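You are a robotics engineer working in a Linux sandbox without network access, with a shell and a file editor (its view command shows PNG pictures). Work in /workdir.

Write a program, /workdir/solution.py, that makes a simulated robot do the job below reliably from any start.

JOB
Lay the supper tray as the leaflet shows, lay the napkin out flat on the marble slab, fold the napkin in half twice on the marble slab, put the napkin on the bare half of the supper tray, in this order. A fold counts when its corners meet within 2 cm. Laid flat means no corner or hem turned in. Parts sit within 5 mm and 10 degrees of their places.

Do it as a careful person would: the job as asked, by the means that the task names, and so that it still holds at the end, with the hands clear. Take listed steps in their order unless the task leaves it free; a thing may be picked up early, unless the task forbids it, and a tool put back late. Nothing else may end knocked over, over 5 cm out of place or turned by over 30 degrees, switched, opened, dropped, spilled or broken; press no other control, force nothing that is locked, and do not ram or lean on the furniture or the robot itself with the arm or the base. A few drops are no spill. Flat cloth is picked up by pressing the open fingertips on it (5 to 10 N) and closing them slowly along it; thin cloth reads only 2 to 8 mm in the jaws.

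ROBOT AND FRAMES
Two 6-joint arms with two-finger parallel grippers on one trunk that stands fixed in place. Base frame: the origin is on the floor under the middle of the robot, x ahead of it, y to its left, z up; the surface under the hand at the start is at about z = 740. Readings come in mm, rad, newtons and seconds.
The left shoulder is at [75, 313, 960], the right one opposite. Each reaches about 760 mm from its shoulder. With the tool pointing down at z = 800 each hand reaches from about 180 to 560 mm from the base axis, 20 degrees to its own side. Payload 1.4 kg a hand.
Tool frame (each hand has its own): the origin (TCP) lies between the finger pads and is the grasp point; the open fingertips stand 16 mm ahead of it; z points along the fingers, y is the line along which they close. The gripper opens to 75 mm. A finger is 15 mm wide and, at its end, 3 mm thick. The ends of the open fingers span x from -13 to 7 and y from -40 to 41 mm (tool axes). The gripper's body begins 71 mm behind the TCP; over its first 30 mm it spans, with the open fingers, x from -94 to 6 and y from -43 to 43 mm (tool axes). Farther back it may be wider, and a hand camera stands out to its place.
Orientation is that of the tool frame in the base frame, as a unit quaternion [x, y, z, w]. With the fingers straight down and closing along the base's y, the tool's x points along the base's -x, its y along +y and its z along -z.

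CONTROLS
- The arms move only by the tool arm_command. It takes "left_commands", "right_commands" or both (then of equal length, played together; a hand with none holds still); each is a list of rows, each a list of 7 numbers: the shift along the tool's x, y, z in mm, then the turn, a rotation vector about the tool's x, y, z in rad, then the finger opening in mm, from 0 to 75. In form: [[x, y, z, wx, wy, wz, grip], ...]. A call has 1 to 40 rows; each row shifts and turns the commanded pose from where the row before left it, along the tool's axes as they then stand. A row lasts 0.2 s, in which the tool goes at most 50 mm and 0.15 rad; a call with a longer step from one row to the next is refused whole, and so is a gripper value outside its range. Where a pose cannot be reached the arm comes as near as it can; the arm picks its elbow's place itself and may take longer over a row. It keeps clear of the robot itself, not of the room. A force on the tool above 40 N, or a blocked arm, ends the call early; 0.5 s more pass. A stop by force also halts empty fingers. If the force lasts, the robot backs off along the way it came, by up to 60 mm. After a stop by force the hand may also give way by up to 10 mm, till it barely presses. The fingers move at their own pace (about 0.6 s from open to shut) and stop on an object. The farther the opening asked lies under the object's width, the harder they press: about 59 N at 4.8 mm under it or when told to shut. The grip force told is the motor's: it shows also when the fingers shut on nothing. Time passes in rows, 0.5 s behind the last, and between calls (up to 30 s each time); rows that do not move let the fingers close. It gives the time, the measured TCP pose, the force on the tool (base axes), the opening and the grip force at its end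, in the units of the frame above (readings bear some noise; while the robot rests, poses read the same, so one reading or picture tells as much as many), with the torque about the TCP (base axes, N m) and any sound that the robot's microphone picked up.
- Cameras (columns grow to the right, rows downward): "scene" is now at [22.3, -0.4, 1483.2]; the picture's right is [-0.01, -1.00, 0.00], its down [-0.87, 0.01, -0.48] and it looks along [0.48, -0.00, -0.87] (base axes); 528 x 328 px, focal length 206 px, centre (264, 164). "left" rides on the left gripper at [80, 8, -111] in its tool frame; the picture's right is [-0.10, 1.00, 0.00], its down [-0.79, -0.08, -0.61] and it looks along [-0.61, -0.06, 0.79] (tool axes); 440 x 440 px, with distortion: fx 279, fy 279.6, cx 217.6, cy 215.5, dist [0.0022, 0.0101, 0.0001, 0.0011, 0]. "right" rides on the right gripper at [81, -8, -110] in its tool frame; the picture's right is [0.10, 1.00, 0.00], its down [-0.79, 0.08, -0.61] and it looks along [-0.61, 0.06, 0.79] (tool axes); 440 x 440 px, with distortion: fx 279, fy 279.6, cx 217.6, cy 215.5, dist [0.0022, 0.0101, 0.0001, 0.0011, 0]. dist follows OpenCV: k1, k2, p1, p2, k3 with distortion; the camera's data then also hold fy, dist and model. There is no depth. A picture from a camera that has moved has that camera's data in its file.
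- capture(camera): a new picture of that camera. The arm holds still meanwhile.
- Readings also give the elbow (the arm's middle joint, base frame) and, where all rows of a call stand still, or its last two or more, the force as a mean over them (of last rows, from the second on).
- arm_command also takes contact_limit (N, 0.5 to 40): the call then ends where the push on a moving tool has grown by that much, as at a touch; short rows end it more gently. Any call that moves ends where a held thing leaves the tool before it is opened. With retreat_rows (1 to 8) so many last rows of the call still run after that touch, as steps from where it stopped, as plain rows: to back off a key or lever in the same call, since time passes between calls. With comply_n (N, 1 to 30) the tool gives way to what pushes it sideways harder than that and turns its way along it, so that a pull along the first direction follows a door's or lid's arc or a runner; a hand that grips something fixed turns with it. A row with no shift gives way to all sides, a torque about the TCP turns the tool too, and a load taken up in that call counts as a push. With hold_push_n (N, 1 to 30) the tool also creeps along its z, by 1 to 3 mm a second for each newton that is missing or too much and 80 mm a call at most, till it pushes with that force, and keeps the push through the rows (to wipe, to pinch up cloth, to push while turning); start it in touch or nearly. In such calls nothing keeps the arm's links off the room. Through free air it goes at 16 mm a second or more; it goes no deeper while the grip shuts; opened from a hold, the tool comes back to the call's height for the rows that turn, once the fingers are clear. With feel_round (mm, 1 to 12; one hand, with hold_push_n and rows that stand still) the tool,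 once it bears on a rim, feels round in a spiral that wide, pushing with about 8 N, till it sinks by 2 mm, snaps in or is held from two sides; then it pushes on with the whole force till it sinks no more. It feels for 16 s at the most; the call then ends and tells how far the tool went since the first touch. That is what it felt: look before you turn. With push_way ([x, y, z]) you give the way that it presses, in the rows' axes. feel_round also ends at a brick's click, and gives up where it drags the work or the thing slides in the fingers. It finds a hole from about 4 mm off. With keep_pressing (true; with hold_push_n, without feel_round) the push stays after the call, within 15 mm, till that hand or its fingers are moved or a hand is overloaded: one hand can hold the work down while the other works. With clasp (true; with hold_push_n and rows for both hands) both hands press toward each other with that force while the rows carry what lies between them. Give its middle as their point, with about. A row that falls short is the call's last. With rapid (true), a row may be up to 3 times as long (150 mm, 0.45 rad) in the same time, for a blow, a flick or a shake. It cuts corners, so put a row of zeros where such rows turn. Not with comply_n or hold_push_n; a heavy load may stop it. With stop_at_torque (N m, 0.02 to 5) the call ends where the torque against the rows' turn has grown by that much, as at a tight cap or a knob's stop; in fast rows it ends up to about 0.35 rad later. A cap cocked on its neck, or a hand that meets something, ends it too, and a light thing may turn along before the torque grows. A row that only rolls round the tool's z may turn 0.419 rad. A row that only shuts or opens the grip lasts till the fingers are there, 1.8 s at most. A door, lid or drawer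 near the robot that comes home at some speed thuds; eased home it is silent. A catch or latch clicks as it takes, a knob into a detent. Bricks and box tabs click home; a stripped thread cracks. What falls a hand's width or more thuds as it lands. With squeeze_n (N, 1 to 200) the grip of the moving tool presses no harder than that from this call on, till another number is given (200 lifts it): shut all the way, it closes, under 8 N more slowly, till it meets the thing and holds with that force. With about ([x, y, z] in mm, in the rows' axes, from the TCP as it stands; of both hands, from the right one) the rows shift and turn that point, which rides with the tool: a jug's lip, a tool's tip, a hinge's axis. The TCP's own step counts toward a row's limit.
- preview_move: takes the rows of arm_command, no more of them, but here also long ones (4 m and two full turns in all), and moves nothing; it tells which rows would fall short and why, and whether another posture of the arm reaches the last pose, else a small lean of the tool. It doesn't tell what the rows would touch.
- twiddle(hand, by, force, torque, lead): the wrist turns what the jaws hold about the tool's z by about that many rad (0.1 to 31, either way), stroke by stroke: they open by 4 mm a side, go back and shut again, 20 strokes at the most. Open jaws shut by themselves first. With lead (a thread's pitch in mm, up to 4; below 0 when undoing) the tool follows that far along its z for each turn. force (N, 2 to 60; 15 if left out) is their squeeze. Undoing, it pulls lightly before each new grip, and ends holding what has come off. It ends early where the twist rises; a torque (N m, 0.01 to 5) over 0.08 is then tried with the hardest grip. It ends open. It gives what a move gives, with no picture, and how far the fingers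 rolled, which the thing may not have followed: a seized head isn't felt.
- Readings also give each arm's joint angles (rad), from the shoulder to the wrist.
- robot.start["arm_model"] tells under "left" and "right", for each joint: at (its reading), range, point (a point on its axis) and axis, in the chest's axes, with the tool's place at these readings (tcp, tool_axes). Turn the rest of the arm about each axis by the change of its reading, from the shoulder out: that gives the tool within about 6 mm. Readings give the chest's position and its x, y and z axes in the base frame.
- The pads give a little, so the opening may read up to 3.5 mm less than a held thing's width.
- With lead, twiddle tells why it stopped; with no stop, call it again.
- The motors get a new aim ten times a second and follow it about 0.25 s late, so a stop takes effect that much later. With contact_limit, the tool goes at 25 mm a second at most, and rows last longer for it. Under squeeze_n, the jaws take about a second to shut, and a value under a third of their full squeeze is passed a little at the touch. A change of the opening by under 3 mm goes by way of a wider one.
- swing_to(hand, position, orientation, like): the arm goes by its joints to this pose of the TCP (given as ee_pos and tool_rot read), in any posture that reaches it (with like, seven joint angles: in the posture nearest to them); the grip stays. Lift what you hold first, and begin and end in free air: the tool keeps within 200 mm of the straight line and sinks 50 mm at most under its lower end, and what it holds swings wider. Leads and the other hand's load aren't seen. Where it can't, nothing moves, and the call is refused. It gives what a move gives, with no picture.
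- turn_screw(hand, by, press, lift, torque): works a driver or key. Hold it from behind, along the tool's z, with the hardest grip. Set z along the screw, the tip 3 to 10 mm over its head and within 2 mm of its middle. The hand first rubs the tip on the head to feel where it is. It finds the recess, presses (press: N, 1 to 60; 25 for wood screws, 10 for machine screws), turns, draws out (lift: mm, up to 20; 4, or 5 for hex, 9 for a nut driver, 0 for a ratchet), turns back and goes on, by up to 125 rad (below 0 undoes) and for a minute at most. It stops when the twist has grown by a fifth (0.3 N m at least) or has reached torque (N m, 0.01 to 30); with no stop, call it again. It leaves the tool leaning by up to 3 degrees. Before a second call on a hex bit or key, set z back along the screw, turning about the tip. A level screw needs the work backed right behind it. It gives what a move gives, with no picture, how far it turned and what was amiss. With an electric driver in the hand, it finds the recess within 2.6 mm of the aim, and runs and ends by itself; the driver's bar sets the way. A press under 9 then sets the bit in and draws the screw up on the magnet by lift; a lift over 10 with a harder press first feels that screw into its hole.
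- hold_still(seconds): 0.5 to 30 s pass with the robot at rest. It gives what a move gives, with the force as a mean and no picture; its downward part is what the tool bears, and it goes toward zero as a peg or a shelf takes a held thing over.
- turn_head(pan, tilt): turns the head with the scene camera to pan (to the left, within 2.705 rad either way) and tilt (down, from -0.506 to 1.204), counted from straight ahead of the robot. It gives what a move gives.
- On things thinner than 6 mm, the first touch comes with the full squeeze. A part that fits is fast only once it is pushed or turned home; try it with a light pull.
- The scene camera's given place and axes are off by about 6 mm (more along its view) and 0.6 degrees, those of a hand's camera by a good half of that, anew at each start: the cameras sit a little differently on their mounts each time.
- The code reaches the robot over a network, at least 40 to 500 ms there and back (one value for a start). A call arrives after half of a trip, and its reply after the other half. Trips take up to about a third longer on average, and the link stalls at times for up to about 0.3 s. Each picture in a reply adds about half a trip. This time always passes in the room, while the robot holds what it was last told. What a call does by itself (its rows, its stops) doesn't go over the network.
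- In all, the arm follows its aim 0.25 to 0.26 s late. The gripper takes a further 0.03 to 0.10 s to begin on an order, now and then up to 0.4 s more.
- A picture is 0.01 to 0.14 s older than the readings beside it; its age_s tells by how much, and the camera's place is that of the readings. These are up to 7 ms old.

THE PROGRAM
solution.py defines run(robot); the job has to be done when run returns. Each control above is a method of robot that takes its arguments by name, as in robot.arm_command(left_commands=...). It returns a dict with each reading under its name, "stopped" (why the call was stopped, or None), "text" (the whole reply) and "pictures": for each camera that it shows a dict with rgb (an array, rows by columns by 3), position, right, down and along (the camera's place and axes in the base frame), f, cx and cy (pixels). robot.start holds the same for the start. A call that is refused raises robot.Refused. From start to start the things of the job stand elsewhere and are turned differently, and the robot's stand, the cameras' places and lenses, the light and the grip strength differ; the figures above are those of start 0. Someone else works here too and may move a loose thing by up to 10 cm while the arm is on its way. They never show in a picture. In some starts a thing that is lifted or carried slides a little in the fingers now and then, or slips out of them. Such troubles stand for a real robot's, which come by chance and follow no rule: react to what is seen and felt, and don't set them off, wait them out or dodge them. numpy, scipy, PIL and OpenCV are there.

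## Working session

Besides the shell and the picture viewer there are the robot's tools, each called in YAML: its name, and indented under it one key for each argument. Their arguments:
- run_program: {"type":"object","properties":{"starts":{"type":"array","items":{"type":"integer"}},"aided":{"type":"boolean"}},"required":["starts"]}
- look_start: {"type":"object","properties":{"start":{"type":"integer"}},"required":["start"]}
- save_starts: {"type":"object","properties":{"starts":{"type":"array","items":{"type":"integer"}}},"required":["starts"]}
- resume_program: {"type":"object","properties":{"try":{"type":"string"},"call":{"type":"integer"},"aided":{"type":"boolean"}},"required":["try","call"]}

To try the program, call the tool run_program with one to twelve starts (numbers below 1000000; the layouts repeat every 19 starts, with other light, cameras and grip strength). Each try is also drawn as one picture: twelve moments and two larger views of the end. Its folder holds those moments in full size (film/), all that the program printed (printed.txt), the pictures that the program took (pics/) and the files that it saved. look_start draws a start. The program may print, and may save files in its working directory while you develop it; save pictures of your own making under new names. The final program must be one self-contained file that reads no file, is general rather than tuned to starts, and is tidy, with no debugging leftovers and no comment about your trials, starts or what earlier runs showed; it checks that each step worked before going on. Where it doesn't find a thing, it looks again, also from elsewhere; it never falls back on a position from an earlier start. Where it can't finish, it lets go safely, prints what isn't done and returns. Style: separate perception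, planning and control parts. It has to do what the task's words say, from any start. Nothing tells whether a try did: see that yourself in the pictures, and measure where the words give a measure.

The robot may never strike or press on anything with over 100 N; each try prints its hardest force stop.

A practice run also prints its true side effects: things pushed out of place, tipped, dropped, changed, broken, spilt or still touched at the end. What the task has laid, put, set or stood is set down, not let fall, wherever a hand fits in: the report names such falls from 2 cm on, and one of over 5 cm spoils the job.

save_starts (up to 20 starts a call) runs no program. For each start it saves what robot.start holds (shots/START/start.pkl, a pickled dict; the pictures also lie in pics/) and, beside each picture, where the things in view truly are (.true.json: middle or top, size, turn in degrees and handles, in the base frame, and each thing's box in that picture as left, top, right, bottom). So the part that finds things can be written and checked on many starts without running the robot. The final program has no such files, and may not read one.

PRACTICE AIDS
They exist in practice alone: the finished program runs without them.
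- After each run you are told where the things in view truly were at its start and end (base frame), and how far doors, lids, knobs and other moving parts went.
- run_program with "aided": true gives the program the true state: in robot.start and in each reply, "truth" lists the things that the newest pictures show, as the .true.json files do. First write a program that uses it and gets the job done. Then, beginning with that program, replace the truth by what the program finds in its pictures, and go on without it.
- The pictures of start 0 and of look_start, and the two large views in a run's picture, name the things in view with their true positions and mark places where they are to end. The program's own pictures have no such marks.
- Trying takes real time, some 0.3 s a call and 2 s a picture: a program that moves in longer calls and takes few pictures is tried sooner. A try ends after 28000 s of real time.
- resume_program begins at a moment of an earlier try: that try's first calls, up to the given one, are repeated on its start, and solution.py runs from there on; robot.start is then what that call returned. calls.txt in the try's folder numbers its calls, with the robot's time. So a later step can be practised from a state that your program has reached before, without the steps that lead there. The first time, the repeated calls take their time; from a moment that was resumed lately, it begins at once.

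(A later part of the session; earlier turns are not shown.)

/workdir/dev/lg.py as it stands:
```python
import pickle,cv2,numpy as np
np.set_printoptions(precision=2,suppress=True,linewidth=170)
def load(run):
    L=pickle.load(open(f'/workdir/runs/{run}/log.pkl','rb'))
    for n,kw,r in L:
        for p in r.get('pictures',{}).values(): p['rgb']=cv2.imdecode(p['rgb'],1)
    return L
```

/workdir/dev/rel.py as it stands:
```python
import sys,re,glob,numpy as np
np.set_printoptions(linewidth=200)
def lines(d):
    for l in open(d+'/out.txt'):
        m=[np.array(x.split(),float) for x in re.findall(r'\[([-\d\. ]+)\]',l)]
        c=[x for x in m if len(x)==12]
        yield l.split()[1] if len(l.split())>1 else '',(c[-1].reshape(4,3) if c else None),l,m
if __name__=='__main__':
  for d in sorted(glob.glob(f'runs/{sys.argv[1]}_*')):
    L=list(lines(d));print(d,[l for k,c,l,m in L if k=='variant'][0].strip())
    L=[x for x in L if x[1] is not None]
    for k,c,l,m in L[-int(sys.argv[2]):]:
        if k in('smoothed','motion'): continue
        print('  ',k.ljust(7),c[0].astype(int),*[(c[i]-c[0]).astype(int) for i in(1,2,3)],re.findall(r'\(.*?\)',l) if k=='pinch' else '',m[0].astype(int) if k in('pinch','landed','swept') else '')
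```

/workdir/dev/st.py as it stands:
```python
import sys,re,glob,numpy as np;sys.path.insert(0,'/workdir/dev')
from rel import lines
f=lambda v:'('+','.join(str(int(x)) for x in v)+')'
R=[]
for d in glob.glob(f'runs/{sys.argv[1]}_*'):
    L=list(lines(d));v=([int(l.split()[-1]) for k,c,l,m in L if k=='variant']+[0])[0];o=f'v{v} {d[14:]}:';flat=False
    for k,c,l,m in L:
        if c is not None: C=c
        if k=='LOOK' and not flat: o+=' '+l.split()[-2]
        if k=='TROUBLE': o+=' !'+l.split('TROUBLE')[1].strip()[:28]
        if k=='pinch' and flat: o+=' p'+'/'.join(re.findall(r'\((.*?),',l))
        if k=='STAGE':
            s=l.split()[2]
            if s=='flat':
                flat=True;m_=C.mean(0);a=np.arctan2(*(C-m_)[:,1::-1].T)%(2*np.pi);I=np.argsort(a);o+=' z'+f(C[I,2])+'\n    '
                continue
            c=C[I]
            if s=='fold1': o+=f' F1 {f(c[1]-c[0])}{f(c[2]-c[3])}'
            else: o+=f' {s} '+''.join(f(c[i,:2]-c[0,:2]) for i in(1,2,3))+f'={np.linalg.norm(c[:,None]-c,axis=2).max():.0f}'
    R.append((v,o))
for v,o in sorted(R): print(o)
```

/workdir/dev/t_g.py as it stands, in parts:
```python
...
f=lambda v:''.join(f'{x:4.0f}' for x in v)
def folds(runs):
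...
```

run_program:
  starts: [458,459,463,464,477,478,482,483,501,502]
  aided: true

```text
start 458: the program ran to its end; ended at 580 s after 232 calls; force stops 0; side effects: none; picture: runs/052_start458/film.png
truly, at the start (base frame, mm): pudding cup middle [500.0, 589.0, 767.0], turned 71.0 degrees; cream bottle middle [296.0, 707.0, 790.0], turned -2.0 degrees; cinnamon shaker middle [398.0, 712.0, 769.0], turned -132.0 degrees; pudding spoon middle [220.0, 666.0, 765.0], turned -108.0 degrees; napkin middle [332.0, 313.0, 758.0], its own corners [[353.0, 391.0, 741.0], [363.0, 266.0, 741.0], [297.0, 211.0, 741.0], [220.0, 359.0, 741.0]], 32% lying open; bare half of the supper tray top [286.0, 0.0, 748.0], turned -90.0 degrees; supper tray middle [350.0, 0.0, 752.0], turned -90.0 degrees; serving board middle [309.0, 633.0, 750.0], turned -108.0 degrees
truly, at the end (base frame, mm): pudding cup middle [500.0, 589.0, 767.0], turned 71.0 degrees; cream bottle middle [296.0, 707.0, 790.0], turned -2.0 degrees; cinnamon shaker middle [398.0, 712.0, 769.0], turned -132.0 degrees; pudding spoon middle [220.0, 666.0, 765.0], turned -108.0 degrees; napkin middle [397.0, 326.0, 746.0], its own corners [[333.0, 399.0, 741.0], [321.0, 401.0, 747.0], [329.0, 376.0, 757.0], [328.0, 249.0, 747.0]], 30% lying open; marble slab top [365.0, 330.0, 740.0], turned -90.0 degrees; left lid clip middle [385.0, -510.0, 833.0], turned to 70.0 degrees (shut 0.0, open 70.0); daisy pitcher middle [425.0, -398.0, 800.0], turned -90.0 degrees; coaster middle [275.0, -395.0, 743.0], turned -90.0 degrees; serving board middle [309.0, 633.0, 750.0], turned -108.0 degrees; little crock middle [385.0, -620.0, 811.0], turned -90.0 degrees; little cooker dial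 middle [283.0, -620.0, 777.0], turned to 0.0 degrees (shut 0.0, open 180.0); little slow cooker middle [357.0, -620.0, 788.0], turned -90.0 degrees; supper tray leaflet middle [723.0, 220.0, 873.0], turned -80.0 degrees
truly, parts that move: left lid clip turns from 0 (shut) to 70 (open) degrees: 70 at the start, 70 to 70 on the way, 70 at the end; little cooker dial turns from 0 (shut) to 180 (open) degrees: 0 at the start, 0 to 0 on the way, 0 at the end
CRASH Trouble("the napkin's corners don't meet")
real time 889 cpu 58 MB 485

start 459: the program ran to its end; ended at 565 s after 224 calls; force stops 0; side effects: none; picture: runs/052_start459/film.png
truly, at the start (base frame, mm): pudding cup middle [571.0, 608.0, 767.0], turned 56.0 degrees; cream bottle middle [408.0, 746.0, 759.0], turned -171.0 degrees; cinnamon shaker middle [336.0, 726.0, 755.0], turned 12.0 degrees; pudding spoon middle [304.0, 595.0, 765.0], turned -79.0 degrees; napkin middle [382.0, 313.0, 758.0], its own corners [[403.0, 391.0, 741.0], [413.0, 266.0, 741.0], [346.0, 211.0, 741.0], [269.0, 359.0, 741.0]], 32% lying open; bare half of the supper tray top [336.0, 0.0, 748.0], turned -90.0 degrees; supper tray middle [400.0, 0.0, 752.0], turned -90.0 degrees; serving board middle [398.0, 609.0, 750.0], turned -79.0 degrees
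truly, at the end (base frame, mm): pudding cup middle [571.0, 608.0, 767.0], turned 56.0 degrees; cream bottle middle [408.0, 746.0, 759.0], turned -171.0 degrees; cinnamon shaker middle [336.0, 726.0, 755.0], turned 12.0 degrees; pudding spoon middle [304.0, 595.0, 765.0], turned -79.0 degrees; napkin middle [320.0, 10.0, 753.0], its own corners [[365.0, 100.0, 749.0], [360.0, 102.0, 762.0], [388.0, 79.0, 752.0], [370.0, 73.0, 764.0]], 26% lying open; marble slab top [415.0, 330.0, 740.0], turned -90.0 degrees; bare half of the supper tray top [336.0, 0.0, 748.0], turned -90.0 degrees
truly, parts that move: left lid clip turns from 0 (shut) to 70 (open) degrees: 70 at the start, 70 to 70 on the way, 70 at the end; right lid clip turns from 0 (shut) to 70 (open) degrees: 70 at the start, 70 to 70 on the way, 70 at the end; little cooker dial turns from 0 (shut) to 180 (open) degrees: 0 at the start, 0 to 0 on the way, 0 at the end
real time 862 cpu 60 MB 478

start 463: the program ran to its end; ended at 575 s after 215 calls; force stops 0; side effects: none; picture: runs/052_start463/film.png
truly, at the start (base frame, mm): pudding cup middle [439.0, 497.0, 777.0], turned -133.0 degrees; cream bottle middle [298.0, 679.0, 780.0], turned -99.0 degrees; cinnamon shaker middle [463.0, 595.0, 779.0], turned 175.0 degrees; pudding spoon middle [234.0, 567.0, 765.0], turned -93.0 degrees; napkin middle [332.0, 263.0, 758.0], its own corners [[353.0, 341.0, 741.0], [363.0, 216.0, 741.0], [297.0, 161.0, 741.0], [220.0, 309.0, 741.0]], 32% lying open; marble slab top [365.0, 280.0, 740.0], turned -90.0 degrees; bare half of the supper tray top [286.0, -50.0, 748.0], turned -90.0 degrees; supper tray middle [350.0, -50.0, 752.0], turned -90.0 degrees; serving board middle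 [329.0, 559.0, 750.0], turned -93.0 degrees
truly, at the end (base frame, mm): pudding cup middle [420.0, 542.0, 778.0], turned 175.0 degrees; cream bottle middle [298.0, 679.0, 780.0], turned -99.0 degrees; cinnamon shaker middle [463.0, 595.0, 779.0], turned 175.0 degrees; pudding spoon middle [234.0, 567.0, 765.0], turned -93.0 degrees; napkin middle [318.0, 334.0, 745.0], its own corners [[234.0, 349.0, 741.0], [233.0, 345.0, 750.0], [235.0, 413.0, 749.0], [240.0, 369.0, 753.0]], 28% lying open; marble slab top [365.0, 280.0, 740.0], turned -90.0 degrees; bare half of the supper tray top [286.0, -50.0, 748.0], turned -90.0 degrees; daisy pitcher middle [425.0, -448.0, 800.0], turned -90.0 degrees; left lid clip middle [385.0, -560.0, 833.0], turned to 70.0 degrees (shut 0.0, open 70.0); coaster middle [275.0, -445.0, 743.0], turned -90.0 degrees; supper tray leaflet middle [689.0, 327.0, 873.0], turned -75.0 degrees; serving board middle [328.0, 559.0, 750.0], turned -93.0 degrees; little crock middle [385.0, -670.0, 811.0], turned -90.0 degrees; little cooker dial middle [283.0, -670.0, 777.0], turned to 0.0 degrees (shut 0.0, open 180.0); little slow cooker middle [357.0, -670.0, 788.0], turned -90.0 degrees; supper tray middle [350.0, -50.0, 752.0], turned -90.0 degrees
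truly, parts that move: left lid clip turns from 0 (shut) to 70 (open) degrees: 70 at the start, 70 to 70 on the way, 70 at the end; little cooker dial turns from 0 (shut) to 180 (open) degrees: 0 at the start, 0 to 0 on the way, 0 at the end
CRASH Trouble("the napkin's corners don't meet")
real time 858 cpu 54 MB 471

start 464: the program ran to its end; ended at 551 s after 212 calls; force stops 0; side effects: none; picture: runs/052_start464/film.png
truly, at the start (base frame, mm): pudding cup middle [359.0, 544.0, 767.0], turned 29.0 degrees; cream bottle middle [171.0, 486.0, 780.0], turned -166.0 degrees; cinnamon shaker middle [448.0, 401.0, 779.0], turned -92.0 degrees; pudding spoon middle [257.0, 385.0, 765.0], turned -85.0 degrees; napkin middle [332.0, 113.0, 758.0], its own corners [[353.0, 191.0, 741.0], [363.0, 66.0, 741.0], [297.0, 11.0, 741.0], [220.0, 159.0, 741.0]], 32% lying open; marble slab top [365.0, 130.0, 740.0], turned -90.0 degrees; bare half of the supper tray top [286.0, -200.0, 748.0], turned -90.0 degrees; serving board middle [352.0, 391.0, 750.0], turned -85.0 degrees; supper tray middle [350.0, -200.0, 752.0], turned -90.0 degrees
truly, at the end (base frame, mm): pudding cup middle [359.0, 544.0, 767.0], turned 29.0 degrees; cinnamon shaker middle [448.0, 401.0, 779.0], turned -92.0 degrees; pudding spoon middle [257.0, 385.0, 765.0], turned -85.0 degrees; napkin middle [284.0, -218.0, 752.0], its own corners [[365.0, -176.0, 749.0], [366.0, -167.0, 752.0], [377.0, -172.0, 758.0], [356.0, -159.0, 765.0]], 26% lying open; marble slab top [365.0, 130.0, 740.0], turned -90.0 degrees; bare half of the supper tray top [286.0, -200.0, 748.0], turned -90.0 degrees
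truly, parts that move: left lid clip turns from 0 (shut) to 70 (open) degrees: 70 at the start, 70 to 70 on the way, 70 at the end
real time 871 cpu 57 MB 483

start 477: the program ran to its end; ended at 621 s after 258 calls; force stops 0; side effects: none; picture: runs/052_start477/film.png
truly, at the start (base frame, mm): pudding cup middle [499.0, 589.0, 767.0], turned 72.0 degrees; cream bottle middle [296.0, 707.0, 790.0], turned -2.0 degrees; cinnamon shaker middle [398.0, 713.0, 769.0], turned -132.0 degrees; pudding spoon middle [219.0, 666.0, 765.0], turned -108.0 degrees; napkin middle [332.0, 313.0, 758.0], its own corners [[353.0, 391.0, 741.0], [363.0, 266.0, 741.0], [296.0, 211.0, 741.0], [219.0, 359.0, 741.0]], 32% lying open; marble slab top [365.0, 330.0, 740.0], turned -90.0 degrees; bare half of the supper tray top [286.0, 0.0, 748.0], turned -90.0 degrees; supper tray middle [350.0, 0.0, 752.0], turned -90.0 degrees; serving board middle [309.0, 633.0, 750.0], turned -108.0 degrees
truly, at the end (base frame, mm): pudding cup middle [499.0, 589.0, 767.0], turned 72.0 degrees; cream bottle middle [296.0, 707.0, 790.0], turned -2.0 degrees; cinnamon shaker middle [398.0, 713.0, 769.0], turned -132.0 degrees; pudding spoon middle [219.0, 666.0, 765.0], turned -108.0 degrees; napkin middle [403.0, 379.0, 745.0], its own corners [[313.0, 417.0, 741.0], [337.0, 425.0, 742.0], [342.0, 453.0, 752.0], [344.0, 413.0, 745.0]], 27% lying open; marble slab top [365.0, 330.0, 740.0], turned -90.0 degrees; bare half of the supper tray top [286.0, 0.0, 748.0], turned -90.0 degrees; left lid clip middle [385.0, -510.0, 833.0], turned to 70.0 degrees (shut 0.0, open 70.0); daisy pitcher middle [425.0, -398.0, 800.0], turned -90.0 degrees; serving board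 middle [309.0, 633.0, 750.0], turned -108.0 degrees; coaster middle [275.0, -395.0, 743.0], turned -90.0 degrees; little crock middle [385.0, -620.0, 811.0], turned -90.0 degrees; little cooker dial middle [283.0, -620.0, 777.0], turned to 0.0 degrees (shut 0.0, open 180.0); little slow cooker middle [357.0, -620.0, 788.0], turned -90.0 degrees
truly, parts that move: left lid clip turns from 0 (shut) to 70 (open) degrees: 70 at the start, 70 to 70 on the way, 70 at the end; little cooker dial turns from 0 (shut) to 180 (open) degrees: 0 at the start, 0 to 0 on the way, 0 at the end
CRASH Trouble("the napkin's corners don't meet")
real time 946 cpu 61 MB 480

start 478: the program ran to its end; ended at 479 s after 209 calls; force stops 0; side effects: none; picture: runs/052_start478/film.png
truly, at the start (base frame, mm): pudding cup middle [571.0, 608.0, 767.0], turned 56.0 degrees; cream bottle middle [408.0, 746.0, 759.0], turned -171.0 degrees; cinnamon shaker middle [336.0, 726.0, 755.0], turned 12.0 degrees; pudding spoon middle [304.0, 595.0, 765.0], turned -79.0 degrees; napkin middle [382.0, 313.0, 758.0], its own corners [[403.0, 391.0, 741.0], [413.0, 266.0, 741.0], [346.0, 211.0, 741.0], [269.0, 359.0, 741.0]], 32% lying open; bare half of the supper tray top [336.0, 0.0, 748.0], turned -90.0 degrees; supper tray middle [400.0, 0.0, 752.0], turned -90.0 degrees; serving board middle [398.0, 609.0, 750.0], turned -79.0 degrees
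truly, at the end (base frame, mm): pudding cup middle [571.0, 608.0, 767.0], turned 56.0 degrees; cream bottle middle [408.0, 746.0, 759.0], turned -171.0 degrees; pudding spoon middle [304.0, 595.0, 765.0], turned -79.0 degrees; napkin middle [396.0, 327.0, 747.0], its own corners [[315.0, 412.0, 741.0], [325.0, 405.0, 754.0], [359.0, 344.0, 746.0], [322.0, 199.0, 752.0]], 34% lying open; marble slab top [415.0, 330.0, 740.0], turned -90.0 degrees; bare half of the supper tray top [336.0, 0.0, 748.0], turned -90.0 degrees; serving board middle [398.0, 609.0, 750.0], turned -79.0 degrees; left lid clip middle [435.0, -509.0, 833.0], turned to 70.0 degrees (shut 0.0, open 70.0); coaster middle [325.0, -395.0, 743.0], turned -90.0 degrees; daisy pitcher middle [475.0, -398.0, 800.0], turned -90.0 degrees; little cooker dial middle [333.0, -620.0, 777.0], turned to 0.0 degrees (shut 0.0, open 180.0); little crock middle [435.0, -620.0, 811.0], turned -90.0 degrees; little slow cooker middle [407.0, -620.0, 788.0], turned -90.0 degrees; right lid clip middle [435.0, -730.0, 833.0], turned to 70.0 degrees (shut 0.0, open 70.0); supper tray leaflet middle [726.0, 229.0, 873.0], turned -80.0 degrees
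truly, parts that move: left lid clip turns from 0 (shut) to 70 (open) degrees: 70 at the start, 70 to 70 on the way, 70 at the end; right lid clip turns from 0 (shut) to 70 (open) degrees: 70 at the start, 70 to 70 on the way, 70 at the end; little cooker dial turns from 0 (shut) to 180 (open) degrees: 0 at the start, 0 to 0 on the way, 0 at the end
CRASH Trouble("the napkin's corners don't meet")
real time 757 cpu 49 MB 484

start 482: the program ran to its end; ended at 471 s after 199 calls; force stops 0; side effects: none; picture: runs/052_start482/film.png
truly, at the start (base frame, mm): pudding cup middle [439.0, 497.0, 777.0], turned -133.0 degrees; cream bottle middle [298.0, 679.0, 780.0], turned -99.0 degrees; cinnamon shaker middle [463.0, 595.0, 779.0], turned 175.0 degrees; pudding spoon middle [234.0, 567.0, 765.0], turned -93.0 degrees; napkin middle [332.0, 263.0, 758.0], its own corners [[353.0, 341.0, 741.0], [363.0, 216.0, 741.0], [297.0, 161.0, 741.0], [220.0, 309.0, 741.0]], 32% lying open; marble slab top [365.0, 280.0, 740.0], turned -90.0 degrees; bare half of the supper tray top [286.0, -50.0, 748.0], turned -90.0 degrees; serving board middle [329.0, 559.0, 750.0], turned -93.0 degrees; supper tray middle [350.0, -50.0, 752.0], turned -90.0 degrees
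truly, at the end (base frame, mm): pudding cup middle [434.0, 505.0, 777.0], turned -133.0 degrees; cream bottle middle [298.0, 679.0, 780.0], turned -99.0 degrees; cinnamon shaker middle [463.0, 595.0, 779.0], turned 175.0 degrees; pudding spoon middle [234.0, 567.0, 765.0], turned -93.0 degrees; napkin middle [397.0, 314.0, 745.0], its own corners [[323.0, 358.0, 741.0], [316.0, 359.0, 751.0], [342.0, 397.0, 756.0], [353.0, 369.0, 763.0]], 28% lying open; marble slab top [365.0, 280.0, 740.0], turned -90.0 degrees; bare half of the supper tray top [286.0, -50.0, 748.0], turned -90.0 degrees; daisy pitcher middle [425.0, -448.0, 800.0], turned -90.0 degrees; left lid clip middle [385.0, -560.0, 833.0], turned to 70.0 degrees (shut 0.0, open 70.0); supper tray leaflet middle [689.0, 327.0, 873.0], turned -75.0 degrees; coaster middle [275.0, -445.0, 743.0], turned -90.0 degrees; serving board middle [328.0, 559.0, 750.0], turned -93.0 degrees; little crock middle [385.0, -670.0, 811.0], turned -90.0 degrees; little cooker dial middle [283.0, -670.0, 777.0], turned to 0.0 degrees (shut 0.0, open 180.0); little slow cooker middle [357.0, -670.0, 788.0], turned -90.0 degrees; supper tray middle [350.0, -50.0, 752.0], turned -90.0 degrees
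truly, parts that move: little cooker dial turns from 0 (shut) to 180 (open) degrees: 0 at the start, 0 to 0 on the way, 0 at the end; left lid clip turns from 0 (shut) to 70 (open) degrees: 70 at the start, 70 to 70 on the way, 70 at the end; right lid clip turns from 0 (shut) to 70 (open) degrees: 70 at the start, 70 to 70 on the way, 70 at the end
CRASH Trouble("the napkin's corners don't meet")
real time 735 cpu 48 MB 477

start 483: the program ran to its end; ended at 526 s after 206 calls; force stops 0; side effects: none; picture: runs/052_start483/film.png
truly, at the start (base frame, mm): pudding cup middle [359.0, 544.0, 767.0], turned 29.0 degrees; cinnamon shaker middle [448.0, 401.0, 779.0], turned -92.0 degrees; pudding spoon middle [257.0, 385.0, 765.0], turned -85.0 degrees; napkin middle [332.0, 113.0, 758.0], its own corners [[353.0, 191.0, 741.0], [363.0, 66.0, 741.0], [297.0, 11.0, 741.0], [220.0, 159.0, 741.0]], 32% lying open; marble slab top [365.0, 130.0, 740.0], turned -90.0 degrees; bare half of the supper tray top [286.0, -200.0, 748.0], turned -90.0 degrees; supper tray middle [350.0, -200.0, 752.0], turned -90.0 degrees; serving board middle [352.0, 391.0, 750.0], turned -85.0 degrees
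truly, at the end (base frame, mm): cinnamon shaker middle [448.0, 401.0, 779.0], turned -92.0 degrees; pudding spoon middle [257.0, 385.0, 765.0], turned -85.0 degrees; napkin middle [290.0, -222.0, 752.0], its own corners [[379.0, -174.0, 749.0], [378.0, -175.0, 758.0], [370.0, -183.0, 768.0], [360.0, -183.0, 771.0]], 25% lying open; marble slab top [365.0, 130.0, 740.0], turned -90.0 degrees; bare half of the supper tray top [286.0, -200.0, 748.0], turned -90.0 degrees
truly, parts that move: left lid clip turns from 0 (shut) to 70 (open) degrees: 70 at the start, 70 to 70 on the way, 70 at the end
real time 807 cpu 51 MB 477

start 501: the program ran to its end; ended at 772 s after 266 calls; force stops 0; side effects: none; picture: runs/052_start501/film.png
truly, at the start (base frame, mm): pudding cup middle [439.0, 498.0, 777.0], turned -133.0 degrees; cream bottle middle [298.0, 679.0, 780.0], turned -99.0 degrees; cinnamon shaker middle [463.0, 596.0, 779.0], turned 175.0 degrees; pudding spoon middle [234.0, 567.0, 765.0], turned -92.0 degrees; napkin middle [332.0, 263.0, 758.0], its own corners [[353.0, 341.0, 741.0], [363.0, 216.0, 741.0], [296.0, 161.0, 741.0], [219.0, 309.0, 741.0]], 32% lying open; marble slab top [365.0, 280.0, 740.0], turned -90.0 degrees; bare half of the supper tray top [286.0, -50.0, 748.0], turned -90.0 degrees; supper tray middle [350.0, -50.0, 752.0], turned -90.0 degrees; serving board middle [328.0, 559.0, 750.0], turned -92.0 degrees
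truly, at the end (base frame, mm): pudding cup middle [423.0, 518.0, 777.0], turned -180.0 degrees; cream bottle middle [298.0, 679.0, 780.0], turned -99.0 degrees; cinnamon shaker middle [463.0, 595.0, 779.0], turned 175.0 degrees; pudding spoon middle [233.0, 567.0, 765.0], turned -93.0 degrees; napkin middle [381.0, 297.0, 746.0], its own corners [[314.0, 383.0, 741.0], [321.0, 378.0, 746.0], [322.0, 410.0, 750.0], [323.0, 167.0, 748.0]], 33% lying open; marble slab top [365.0, 280.0, 740.0], turned -90.0 degrees; daisy pitcher middle [425.0, -448.0, 800.0], turned -90.0 degrees; left lid clip middle [385.0, -560.0, 833.0], turned to 70.0 degrees (shut 0.0, open 70.0); supper tray leaflet middle [689.0, 327.0, 873.0], turned -75.0 degrees; coaster middle [275.0, -445.0, 743.0], turned -90.0 degrees; serving board middle [328.0, 559.0, 750.0], turned -93.0 degrees; little crock middle [385.0, -670.0, 811.0], turned -90.0 degrees; little cooker dial middle [283.0, -670.0, 777.0], turned to 0.0 degrees (shut 0.0, open 180.0); little slow cooker middle [357.0, -670.0, 788.0], turned -90.0 degrees; supper tray middle [350.0, -50.0, 752.0], turned -90.0 degrees
truly, parts that move: left lid clip turns from 0 (shut) to 70 (open) degrees: 70 at the start, 70 to 70 on the way, 70 at the end; right lid clip turns from 0 (shut) to 70 (open) degrees: 70 at the start, 70 to 70 on the way, 70 at the end; little cooker dial turns from 0 (shut) to 180 (open) degrees: 0 at the start, 0 to 0 on the way, 0 at the end
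CRASH Trouble("the napkin's corners don't meet")
real time 1105 cpu 69 MB 481

start 502: the program ran to its end; ended at 638 s after 229 calls; force stops 0; side effects: none; picture: runs/052_start502/film.png
truly, at the start (base frame, mm): pudding cup middle [359.0, 544.0, 767.0], turned 29.0 degrees; cream bottle middle [171.0, 486.0, 780.0], turned -166.0 degrees; cinnamon shaker middle [448.0, 401.0, 779.0], turned -92.0 degrees; pudding spoon middle [257.0, 385.0, 765.0], turned -85.0 degrees; napkin middle [332.0, 113.0, 758.0], its own corners [[353.0, 191.0, 741.0], [363.0, 66.0, 741.0], [297.0, 11.0, 741.0], [220.0, 159.0, 741.0]], 32% lying open; bare half of the supper tray top [286.0, -200.0, 748.0], turned -90.0 degrees; serving board middle [352.0, 391.0, 750.0], turned -85.0 degrees; supper tray middle [350.0, -200.0, 752.0], turned -90.0 degrees
truly, at the end (base frame, mm): pudding cup middle [359.0, 544.0, 767.0], turned 29.0 degrees; cinnamon shaker middle [449.0, 402.0, 779.0], turned -83.0 degrees; pudding spoon middle [272.0, 389.0, 765.0], turned -109.0 degrees; napkin middle [278.0, -206.0, 752.0], its own corners [[322.0, -116.0, 749.0], [329.0, -114.0, 761.0], [366.0, -165.0, 760.0], [353.0, -174.0, 767.0]], 29% lying open; marble slab top [365.0, 130.0, 740.0], turned -90.0 degrees; bare half of the supper tray top [286.0, -200.0, 748.0], turned -90.0 degrees
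truly, parts that move: left lid clip turns from 0 (shut) to 70 (open) degrees: 70 at the start, 70 to 70 on the way, 70 at the end
real time 981 cpu 65 MB 493
```

```bash
cd /workdir && python3 dev/st.py 052; cat > dev/t_h.py <<'E'
import sys,glob,re,numpy as np
sys.path.insert(0,'/workdir/dev')
from t_g import *
R=[]
for e in folds(sys.argv[1:]):
    d=e['d']
    for h,(a,b) in enumerate(((1,0),(2,3))):
        s=np.array([-1,1-2*h,1]);g=lambda k:(e[k][0][a]-e[k][1][h])*s;u=np.array([-1,1,1])
        ee=-(e['end'][a]-e['end'][b])[0];tf=-(e['landed'][1][h]-e['landed'][0][b])[0]
        R.append((h,d,f"{d[14:17]}{d[23:]:>4} {'LR'[h]} {f(np.array(e['p'][h])*[10,1,1])} z{e['flat'][a][2]:3.0f}|{f(((e['flat'][a]-e['pinch'][1][h])*s)[:2])}|{f(e['w1'][0][b][[0,2]])}{f([e['landed'][0][b][0]-e['w2'][0][b][0],e['end'][b][0]-e['landed'][0][b][0]])}|{f(g('landed'))}|{f([tf,ee-tf])}|"+'|'.join(f((e[k][a]-e[k][b])*u) for k in('opened','end'))+f"|{f([e['top'],e['sides'][2-2*h]])}"))
print('            op yaw tilt     |flat-tip|hem z drag rel  | landed     | tf  sto| opened | end | top side')
for r in sorted(R): print(r[2])
E
python3 dev/t_h.py 052; grep -h -m2 watch runs/052*/out.txt | cut -c1-32 | paste - -
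```

```text
v0 478: 0.32 0.41 0.94 0.94 z(10,15,1,20)
     p1.6/1.6 F1 (9,10,13)(-9,-17,13) p2.0 fold2 (9,-8)(48,-62)(-7,-206)=206 ironed (9,-8)(45,-64)(-8,-208)=208 ironed (10,-8)(42,-67)(-2,-210)=210 ironed (10,-7)(44,-68)(7,-213)=213
v1 458: 0.32 0.41 0.93 0.98 0.98 z(2,12,1,12)
     p1.7/1.7 F1 (-11,5,8)(7,0,4) p2.1 fold2 (-11,3)(8,-41)(-5,-155)=158 ironed (-11,1)(-1,-32)(-4,-156)=157 ironed (-11,2)(-4,-26)(-5,-153)=155 ironed (-12,2)(-4,-23)(-5,-150)=152
v2 501: 0.32 0.38 !a hand was stopped ['stopped 0.42 0.92 0.96 0.96 z(4,13,1,15)
     p1.7/1.7 F1 (8,2,10)(22,-9,0) p2.3 !a layer of the napkin stayed p2.3 fold2 (9,-4)(47,13)(8,-209)=226 ironed (9,-5)(36,29)(7,-213)=244 ironed (7,-6)(-4,4)(9,-215)=219 ironed (7,-5)(8,27)(9,-216)=243
v3 464: 0.32 !a hand was stopped ['stopped 0.34 0.38 0.81 0.93 z(3,16,1,16)
     p1.7/1.7 F1 (-9,1,10)(2,-8,0) p2.5 fold2 (-11,-3)(-6,9)(-6,-22)=32 ironed (-11,-2)(-7,9)(-10,-12)=22 p2.5 tray (1,9)(12,4)(-9,17)=26
v4 477: 0.32 0.46 0.85 0.95 0.95 z(3,16,1,11)
     !the napkin can't be reached  !the fingers closed on nothin p1.7/8.5 !the cloth is wedged between  p1.6/1.7 F1 (27,9,12)(-5,-7,2) p3.1 fold2 (24,7)(38,33)(92,-16)=94 ironed (23,7)(31,36)(50,-3)=50 ironed (23,8)(30,37)(29,-3)=49 ironed (24,8)(29,36)(31,-4)=48
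v5 502: 0.32 0.41 0.95 0.94 z(6,18,27,14)
     p1.7/1.7 F1 (-9,8,12)(-15,0,1) p8.2 !the cloth is wedged between  p7.1 !the cloth is wedged between  p2.4 fold2 (-9,4)(11,15)(29,-9)=41 ironed (-8,5)(5,20)(16,10)=26 even (-11,4)(-1,17)(9,8)=22 p2.7 tray (7,2)(44,-49)(31,-58)=68
v6 459: 0.32 0.42 0.94 0.96 0.96 z(1,16,1,17)
     p1.6/2.0 F1 (-11,-2,12)(-3,0,2) p2.8 fold2 (-9,-7)(2,7)(11,-17)=26 ironed (-10,-6)(-2,11)(3,-15)=27 even (-10,-6)(-3,13)(2,-5)=22 p2.4 tray (-5,2)(23,-21)(5,-27)=38
v7 483: 0.32 0.44 0.84 0.94 z(10,16,4,18)
     p1.7/2.0 F1 (0,9,13)(-13,2,0) p3.7 fold2 (-2,2)(15,-8)(21,-21)=38 ironed (-2,1)(11,-6)(12,-13)=25 even (0,0)(11,-8)(11,-14)=28 p2.4 tray (-1,-1)(-9,-9)(-19,-9)=30
v8 463: 0.32 0.41 0.88 0.96 0.97 z(1,13,1,12)
     p1.8/1.9 F1 (-1,0,11)(14,-4,6) p2.2 fold2 (-1,-3)(51,59)(39,16)=81 ironed (-1,-4)(5,65)(10,18)=69 ironed (-1,-4)(2,64)(6,19)=68 ironed (-1,-4)(1,64)(6,20)=68
v9 482: 0.32 0.38 0.93 0.96 0.97 z(9,12,1,17)
     p1.5/1.9 F1 (-7,4,9)(-6,-15,2) p2.7 fold2 (-7,1)(22,38)(41,8)=50 ironed (-7,1)(20,39)(33,11)=47 ironed (-7,1)(19,39)(31,10)=46 ironed (-7,1)(19,39)(30,11)=46
            op yaw tilt     |flat-tip|hem z drag rel  | landed     | tf  sto| opened | end | top side
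052 458 L   17  93   0 z 12|  12   7| 332   1  -1   1|   5   8  15|  -6  17|  11   5   8|  11   5   8|  23 147
052 459 L   16  93   0 z 16|  13  13| 339   1  -2   0|   8   5  18| -14  25|  11  -2  12|  11  -2  12|  23 138
052 463 L   18  94   0 z 13|  20   7| 320   1  -1   0|   5   8  14| -16  17|   1   0  11|   1   0  11|  28 140
052 464 L   17 -89   0 z 16|  11  14| 326   1   0   0|   3   6  18|  -7  16|   9   1  10|   9   1  10|  25 141
052 478 L   16  92   0 z 15|  11   9| 322   1   0  -1|   6  11  14| -21  12|  -9  10  13|  -9  10  13|  27 143
052 482 L   15  93   0 z 12|  19   9| 325   1  -1   0|   4   8  13|  -8  15|   7   4   9|   7   4   9|  26 146
052 483 L   17 -89   0 z 16|  11  14| 330   1   0  -1|   4  10  14| -14  14|  -0   9  13|  -0   9  13|  26 138
052 501 L   17  95   0 z 13|  20   7| 321   1  -8   0|   5   8  15| -24  16|  -8   2  10|  -8   2  10|  26 143
052 502 L   17 -90   0 z 18|  12  11| 328   1  -4   0|   5   3  21| -12  21|   9   8  12|   9   8  12|  25 140
052 458 R   17  90   4 z  1|  16  15| 366   1   0  -1|  -4  12   1| -10   3|  -7   0   4|  -7   0   4|  23 136
052 459 R   20  96   5 z  1|  16  19| 363   1   0   0|  -4  14  -2| -21  24|   3   0   2|   3   0   2|  23 136
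052 463 R   19  95   4 z  1|  22  17| 355   1  -1  -4|  -2  13   2| -18   4| -14  -4   6| -14  -4   6|  28 142
052 464 R   17  90  10 z  1|   7  20| 317   1   0  -1|   4  21   9| -15  13|  -2  -8   0|  -2  -8   0|  25 137
052 478 R   16  92   5 z  1|  23  21| 363   1   0  -5|  16  18  -1|  -9  18|   9 -17  13|   9 -17  13|  27 144
052 482 R   19  93   5 z  1|  18  18| 363   0   0   3|  -2   9   1|  -9  15|   6 -15   2|   6 -15   2|  26 137
052 483 R   20  89  10 z  4|  19  14| 360   2  -5  -1|  -3   9   2|  -7  20|  13   2   0|  13   2   0|  26 143
052 501 R   17  94   5 z  1|  20  17| 322   1   0  -1|  -0  10   2| -37  15| -22  -9   0| -22  -9   0|  26 154
052 502 R   17  83  10 z 27|  14   3| 346   1   0   0|  -1   7   3|  -5  20|  15   0   1|  15   0   1|  25 146
132 watch [-9 -2 -4 -6] [416 429	135 watch [-10  -2  -5   0] [362
133 watch [-1  2  1  5] [415 420	136 watch [-1  2  0  5] [375 411
138 watch [ 5  3 -1 -7] [417 392	141 watch [-3 -2  3 -4] [364 371
139 watch [ 1 13 12 -3] [418 278	142 watch [-3 12 -1  2] [360 280
180 watch [ 15   2 -24  -6] [421	183 watch [  3   1 -19  -4] [375
123 watch [ 20   1  -1 -12] [422	126 watch [ 7 -2  1 -3] [382 397
131 watch [ -2  -2   0 -10] [414	134 watch [-4 -3  3 -6] [355 368
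121 watch [-4  9  2  2] [419 277	124 watch [-3  9  0  4] [365 264
160 watch [ 2  0 29 -3] [421 389	163 watch [-3 -3 17 -4] [365 388
119 watch [ 3 10 -1 -1] [412 284	122 watch [-2  8 -2  3] [362 283
```

```bash
cd /workdir; cat dev/sv.py dev/pv.py | head -50; python3 dev/sv.py 052 fold1 110 180 1.0 5
```

```text
# sv.py NNN stage[:k] half_x half_y zoom cols [starts] : overviews at a stage with true corners
from cache import *
n,st=sys.argv[1:3];hx,hy=map(int,sys.argv[3:5]);z=float(sys.argv[5]);ims=[]
for r in runs(n):
    if sys.argv[7:] and r[9:] not in sys.argv[7:]: continue
    if not os.path.exists(f'/workdir/runs/{r}/log.pkl'): continue
    A=overviews(r);fl=[o for o in A if o['stage']=='flat']
    if not fl: continue
    C=fl[0]['C'];I=np.argsort(S.heading(C-C.mean(0))%(2*np.pi));N=napkin(fl[0]);W=np.array([N.weave.place(c) for c in N.weave.corners])
    off=((W[2]-C[I[0]])+(W[0]-C[I[2]]))/2;off[2]=0
    for s in st.split(','):
        O=[o for o in A if o['stage']==s.split(':')[0]]
        if not O: continue
        o=O[int((s+':0').split(':')[1])];im=cv2.imdecode(o['rgb'],1);im=cv2.resize(top(im[260-hx:260+hx,260-hy:260+hy]),None,fx=z,fy=z,interpolation=cv2.INTER_CUBIC)
        for nm,c,col in zip('ABCD',o['C'][I],[(0,0,255),(0,160,0),(0,0,0),(255,0,255)]):
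            c=c+off;e=o['eye'][0];c=e+(c-e)*(o['m'][2]+3-e[2])/(c[2]-e[2]);p=tuple(np.int32((np.array([hx,hy])-(c-o['m'])[:2])[::-1]*z).tolist());cv2.circle(im,p,2,col,-1);cv2.putText(im,nm,(p[0]+2,p[1]-2),0,.35,col)
        cv2.putText(im,r[9:],(3,im.shape[0]-4),0,.5,(0,0,255));ims.append(im)
save(ims,int(sys.argv[6]))
# pv.py RUN cols size first last : hand pictures of a run -> tmp/a.png
import sys;sys.path.insert(0,'/workdir/dev')
from lg import *
run,cols,size=sys.argv[1],int(sys.argv[2]),int(sys.argv[3])
c=[l for l in load(run) if not l[0].startswith('note')]
sel=[]
for a in sys.argv[4:]:
    lo,hi=(a.split('-')*2)[:2];sel+=range(int(lo),min(int(hi)+1,len(c)))
out=[]
for i in sel or range(1,len(c)):
    if c[i][0]=='capture':
        p=cv2.resize(list(c[i][2]['pictures'].values())[0]['rgb'][:370,35:405],(size,size),interpolation=cv2.INTER_AREA);cv2.putText(p,str(i),(3,14),0,.5,(0,255,0));out.append(p)
while len(out)%cols: out.append(out[0]*0)
cv2.imwrite('/workdir/tmp/a.png',np.vstack([np.hstack(out[i:i+cols]) for i in range(0,len(out),cols)])[...,::-1])
```

View /workdir/tmp/a.png

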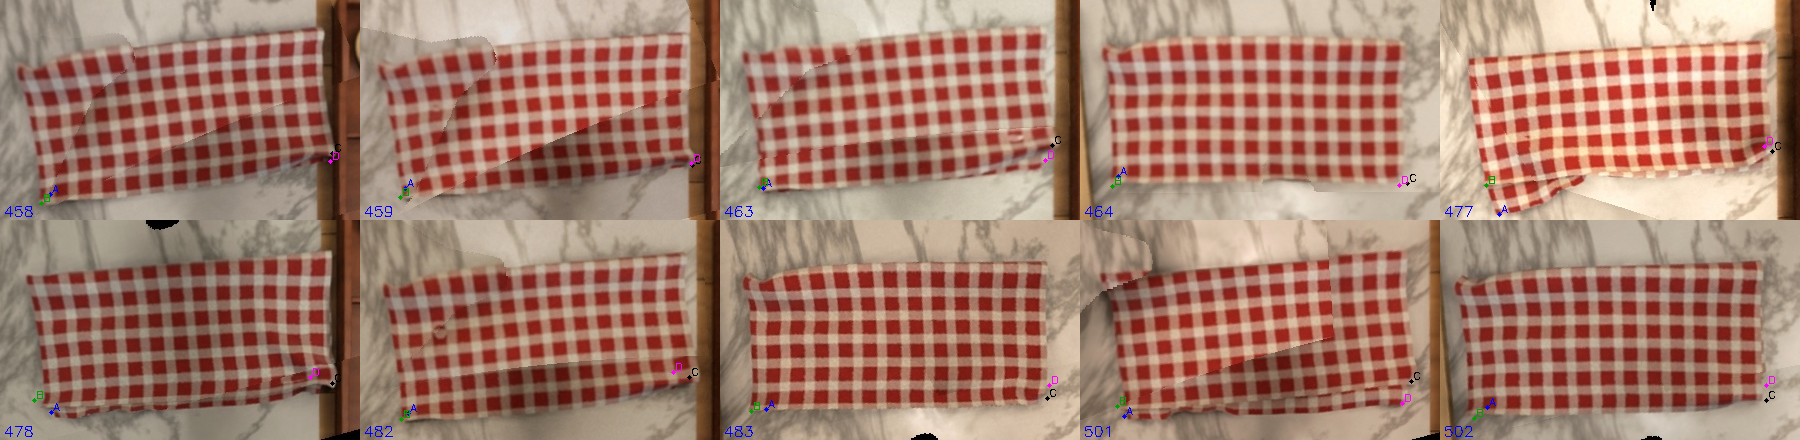

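```bash
cd /workdir && cat > dev/t_i.py <<'E'
import sys,glob,re,numpy as np
sys.path.insert(0,'/workdir/dev')
from rel import lines
f=lambda v:''.join(f'{x:4.0f}' for x in v)
print('         op yaw tlt| C-tip flat | D-tip flat | C pinch    | D pinch    | C w1       | D w1       | tf |C-B end |D-C end')
for n in sys.argv[1:]:
  for d in sorted(glob.glob(f'/workdir/runs/{n}_*')):
    I=None;e={}
    for k,c,l,m in lines(d):
        if c is not None: C=c
        if k=='STAGE' and 'flat' in l and I is None: I=np.argsort(np.arctan2(*(C-C.mean(0))[:,1::-1].T)%(2*np.pi))
        if k=='STAGE' and 'fold1' in l: e['flat']=C[I]
        if not e: continue
        c=C[I]
        if k=='LOOK' and 'landed' not in e: e['flat']=c
        if k=='pinch': e['p']=[float(v) for v in re.findall(r'\((.*?)\)',l)[0].split(',')];e.pop('w1',0);e.pop('landed',0)
        if k=='watch': k='w2' if 'w1' in e else 'w1'
        if k in('pinch','w1','w2','landed'): e[k]=c,([x for x in m if len(x)==3]+[np.zeros(3)])[0],int(l.split()[0])
        if k=='STAGE' and 'fold2' in l: e['end']=c;break
    if 'end' not in e: continue
    t=e['pinch'][1]*[1,1,0];g=lambda k:f(e[k][0][2]-e[k][1])+'|'+f(e[k][0][3]-e[k][1])
    print(d[14:17],d[23:],f(np.array(e['p'])*[10,1,1])[1:]+'|'+f(e['flat'][2]-t)+'|'+f(e['flat'][3]-t)+'|'+g('pinch')+'|'+g('w1')+'|'+f([e['landed'][1][1]-e['landed'][0][1][1]])+'|'+f((c[2]-c[1])[:2])+'|'+f((c[3]-c[2])[:2]),e['w1'][2])
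E
python3 dev/t_i.py 052 050 051
```

```text
         op yaw tlt| C-tip flat | D-tip flat | C pinch    | D pinch    | C w1       | D w1       | tf |C-B end |D-C end
052 458  21  62   0| -40 -43   5| -47 -43   1| -36 -40  -5| -47 -41  -8| -57 -18 -23| -39-120 -81| -19|  19 -44| -13-114 158
052 459  28  11  -5| -54 -42   3| -51 -42   1| -25 -30  10| -19 -23  10| -54   5  14| -44   3   4| -17|  11  14|   9 -24 159
052 463  22  25   0| -32 -35   7| -46 -31   1| -17 -27  27| -21 -26  14| -24 -17  26| -15 -24  11| -13|  52  62| -12 -43 161
052 464  25   2   0| -58 -41   1| -60 -33   1| -42 -35  12| -45 -29   8| -49 -26   9| -49 -23   5| -31|   5  12|   0 -31 163
052 477  31   3   0| -42 -42   9| -37 -35   7| -34 -36  12| -31 -35   2| -39 -28   1|  20 -33 -32| -14|  14  26|  54 -49 204
052 478  20  78   0| -50 -32  14| -41 -15   1| -31 -19  -6| -46  -8 -10| -15  23 -32| -43 -95 -82| -19|  39 -54| -55-144 149
052 482  27  11   0| -42 -36   3| -36 -21   1|  -7 -21  23| -12  -1  -1|  -9 -16  27| -12  -4  -1| -20|  29  37|  19 -30 157
052 483  37   1   0| -52 -35   1| -39 -37   1| -31 -34  23| -22 -31  -7| -20 -35  10| -11 -34  -6| -32|  17 -10|   6 -13 147
052 501  23 -23   0| -26 -38   1| -48 -29   1|  -7  -1   1| -38 -20  -5|  -7  -4   1| -32-104 -81| -11|  38  17| -39-222 206
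052 502  24   5   0| -39 -19   2| -24 -19   1| -16 -33   2|  -8 -16   4| -17 -29  -2|  -7 -14   4| -26|  20  11|  18 -24 172
050 418  27   4   0|  55 -31  14|  56 -33  12|  54  -6  20|  43 -12  17|  54  -8  20|  46 -15  16| -40|   0  -2|   0  -7 326
050 419  41   0   0|  51 -39  17|  52 -35  10|  48 -19  21|  39 -20  13|  49 -17  20|  41 -20  13| -34|   7  -1|  -3  -9 356
050 421  22  33   0|  60 -22  11|  55 -24   9|  46   0   3|  30 -13   1|  39 -21  -4|  20 -24  -8| -40|  15  -2|  -9  -6 354
050 423  24  -5   0|  67 -25   8|  52 -31   7|  61 -15  12|  38 -10   6|  66   0  11|  34 -11   8| -33|  -5   1| -19   4 350
050 424  29 -13   0|  53 -55  11|  33 -53   2|  57 -30   4|  36 -21  -5|  46 -34  17|  24 -26   1| -17|   3  -3| -24 -20 377
050 432  36  -2   0|  66 -34  17|  48 -33   7|  54 -16  33|  42 -21  14|  67 -19  17|  44 -18  11| -25|   8  -4| -20  -5 337
050 434  30  -1   0|  58 -31  11|  54 -28   7|  55 -13  18|  47 -12  14|  58  -4  14|  49  -8  12| -40|   3   0|  -3  -6 537
050 436  38  -6   0|  63 -32  14|  38 -38   9|  65 -23  15|  33 -18   9|  63 -11  26|  37 -16   9| -27|   8  -6| -29  -2 378
051 437  26   0   0|  60 -30  16|  51 -37   8|  52 -24  21|  41 -21   9|  56 -21  16|  44 -19   3| -37|  11  -5|  -9  -5 344
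051 439  22  47  -4|  71 -19   3|  47 -26   8|  43   1 -10|  29   0 -10|  41 -25 -11|  34  -5 -19| -51|  17 -15| -18 -56 381
051 440  24  30  -5|  61 -21   5|  42 -15  10|  45   6   0|  37   6   6|  48  -8  -3|  36  -7   5| -45|   7 -25| -17  26 465
051 444  26  -5  19|  73 -31  10|  47 -40   7|  53 -32  35|  26 -33  11|  53 -29  37|  26 -33   9| -22| -11  34| -18  -6 322
051 445  24   0   0|  63 -38   5|  58 -29  12|  46 -22  -2|  37 -19  10|  47 -16  -1|  39 -15  10| -36| -14  -9|  -6  11 376
051 446  41  -8   0|  58 -33   4|  46 -33   6|  50 -20  19|  32 -22   8|  54 -14  16|  36 -17   6| -25|  -6   5|  -8  -5 515
051 448  26  -7   0|  64 -38  17|  56 -38   8|  53 -27  25|  37 -25  16|  56 -26  19|  38 -26  12| -24|  -2   4| -12  -8 348
051 449  22  -6   0|  41 -35   8|  56 -14  13|  22  -5  26|  54  -1  25|  22   0  26|  51  17  16| -16| -32  18|  26 -12 371
051 451  27  -4   0|  55 -46   6|  39 -33  16|  49  -5   0|  35 -16  18|  49  -1   1|  36 -14  18| -21|  -6   8| -10  13 442
```

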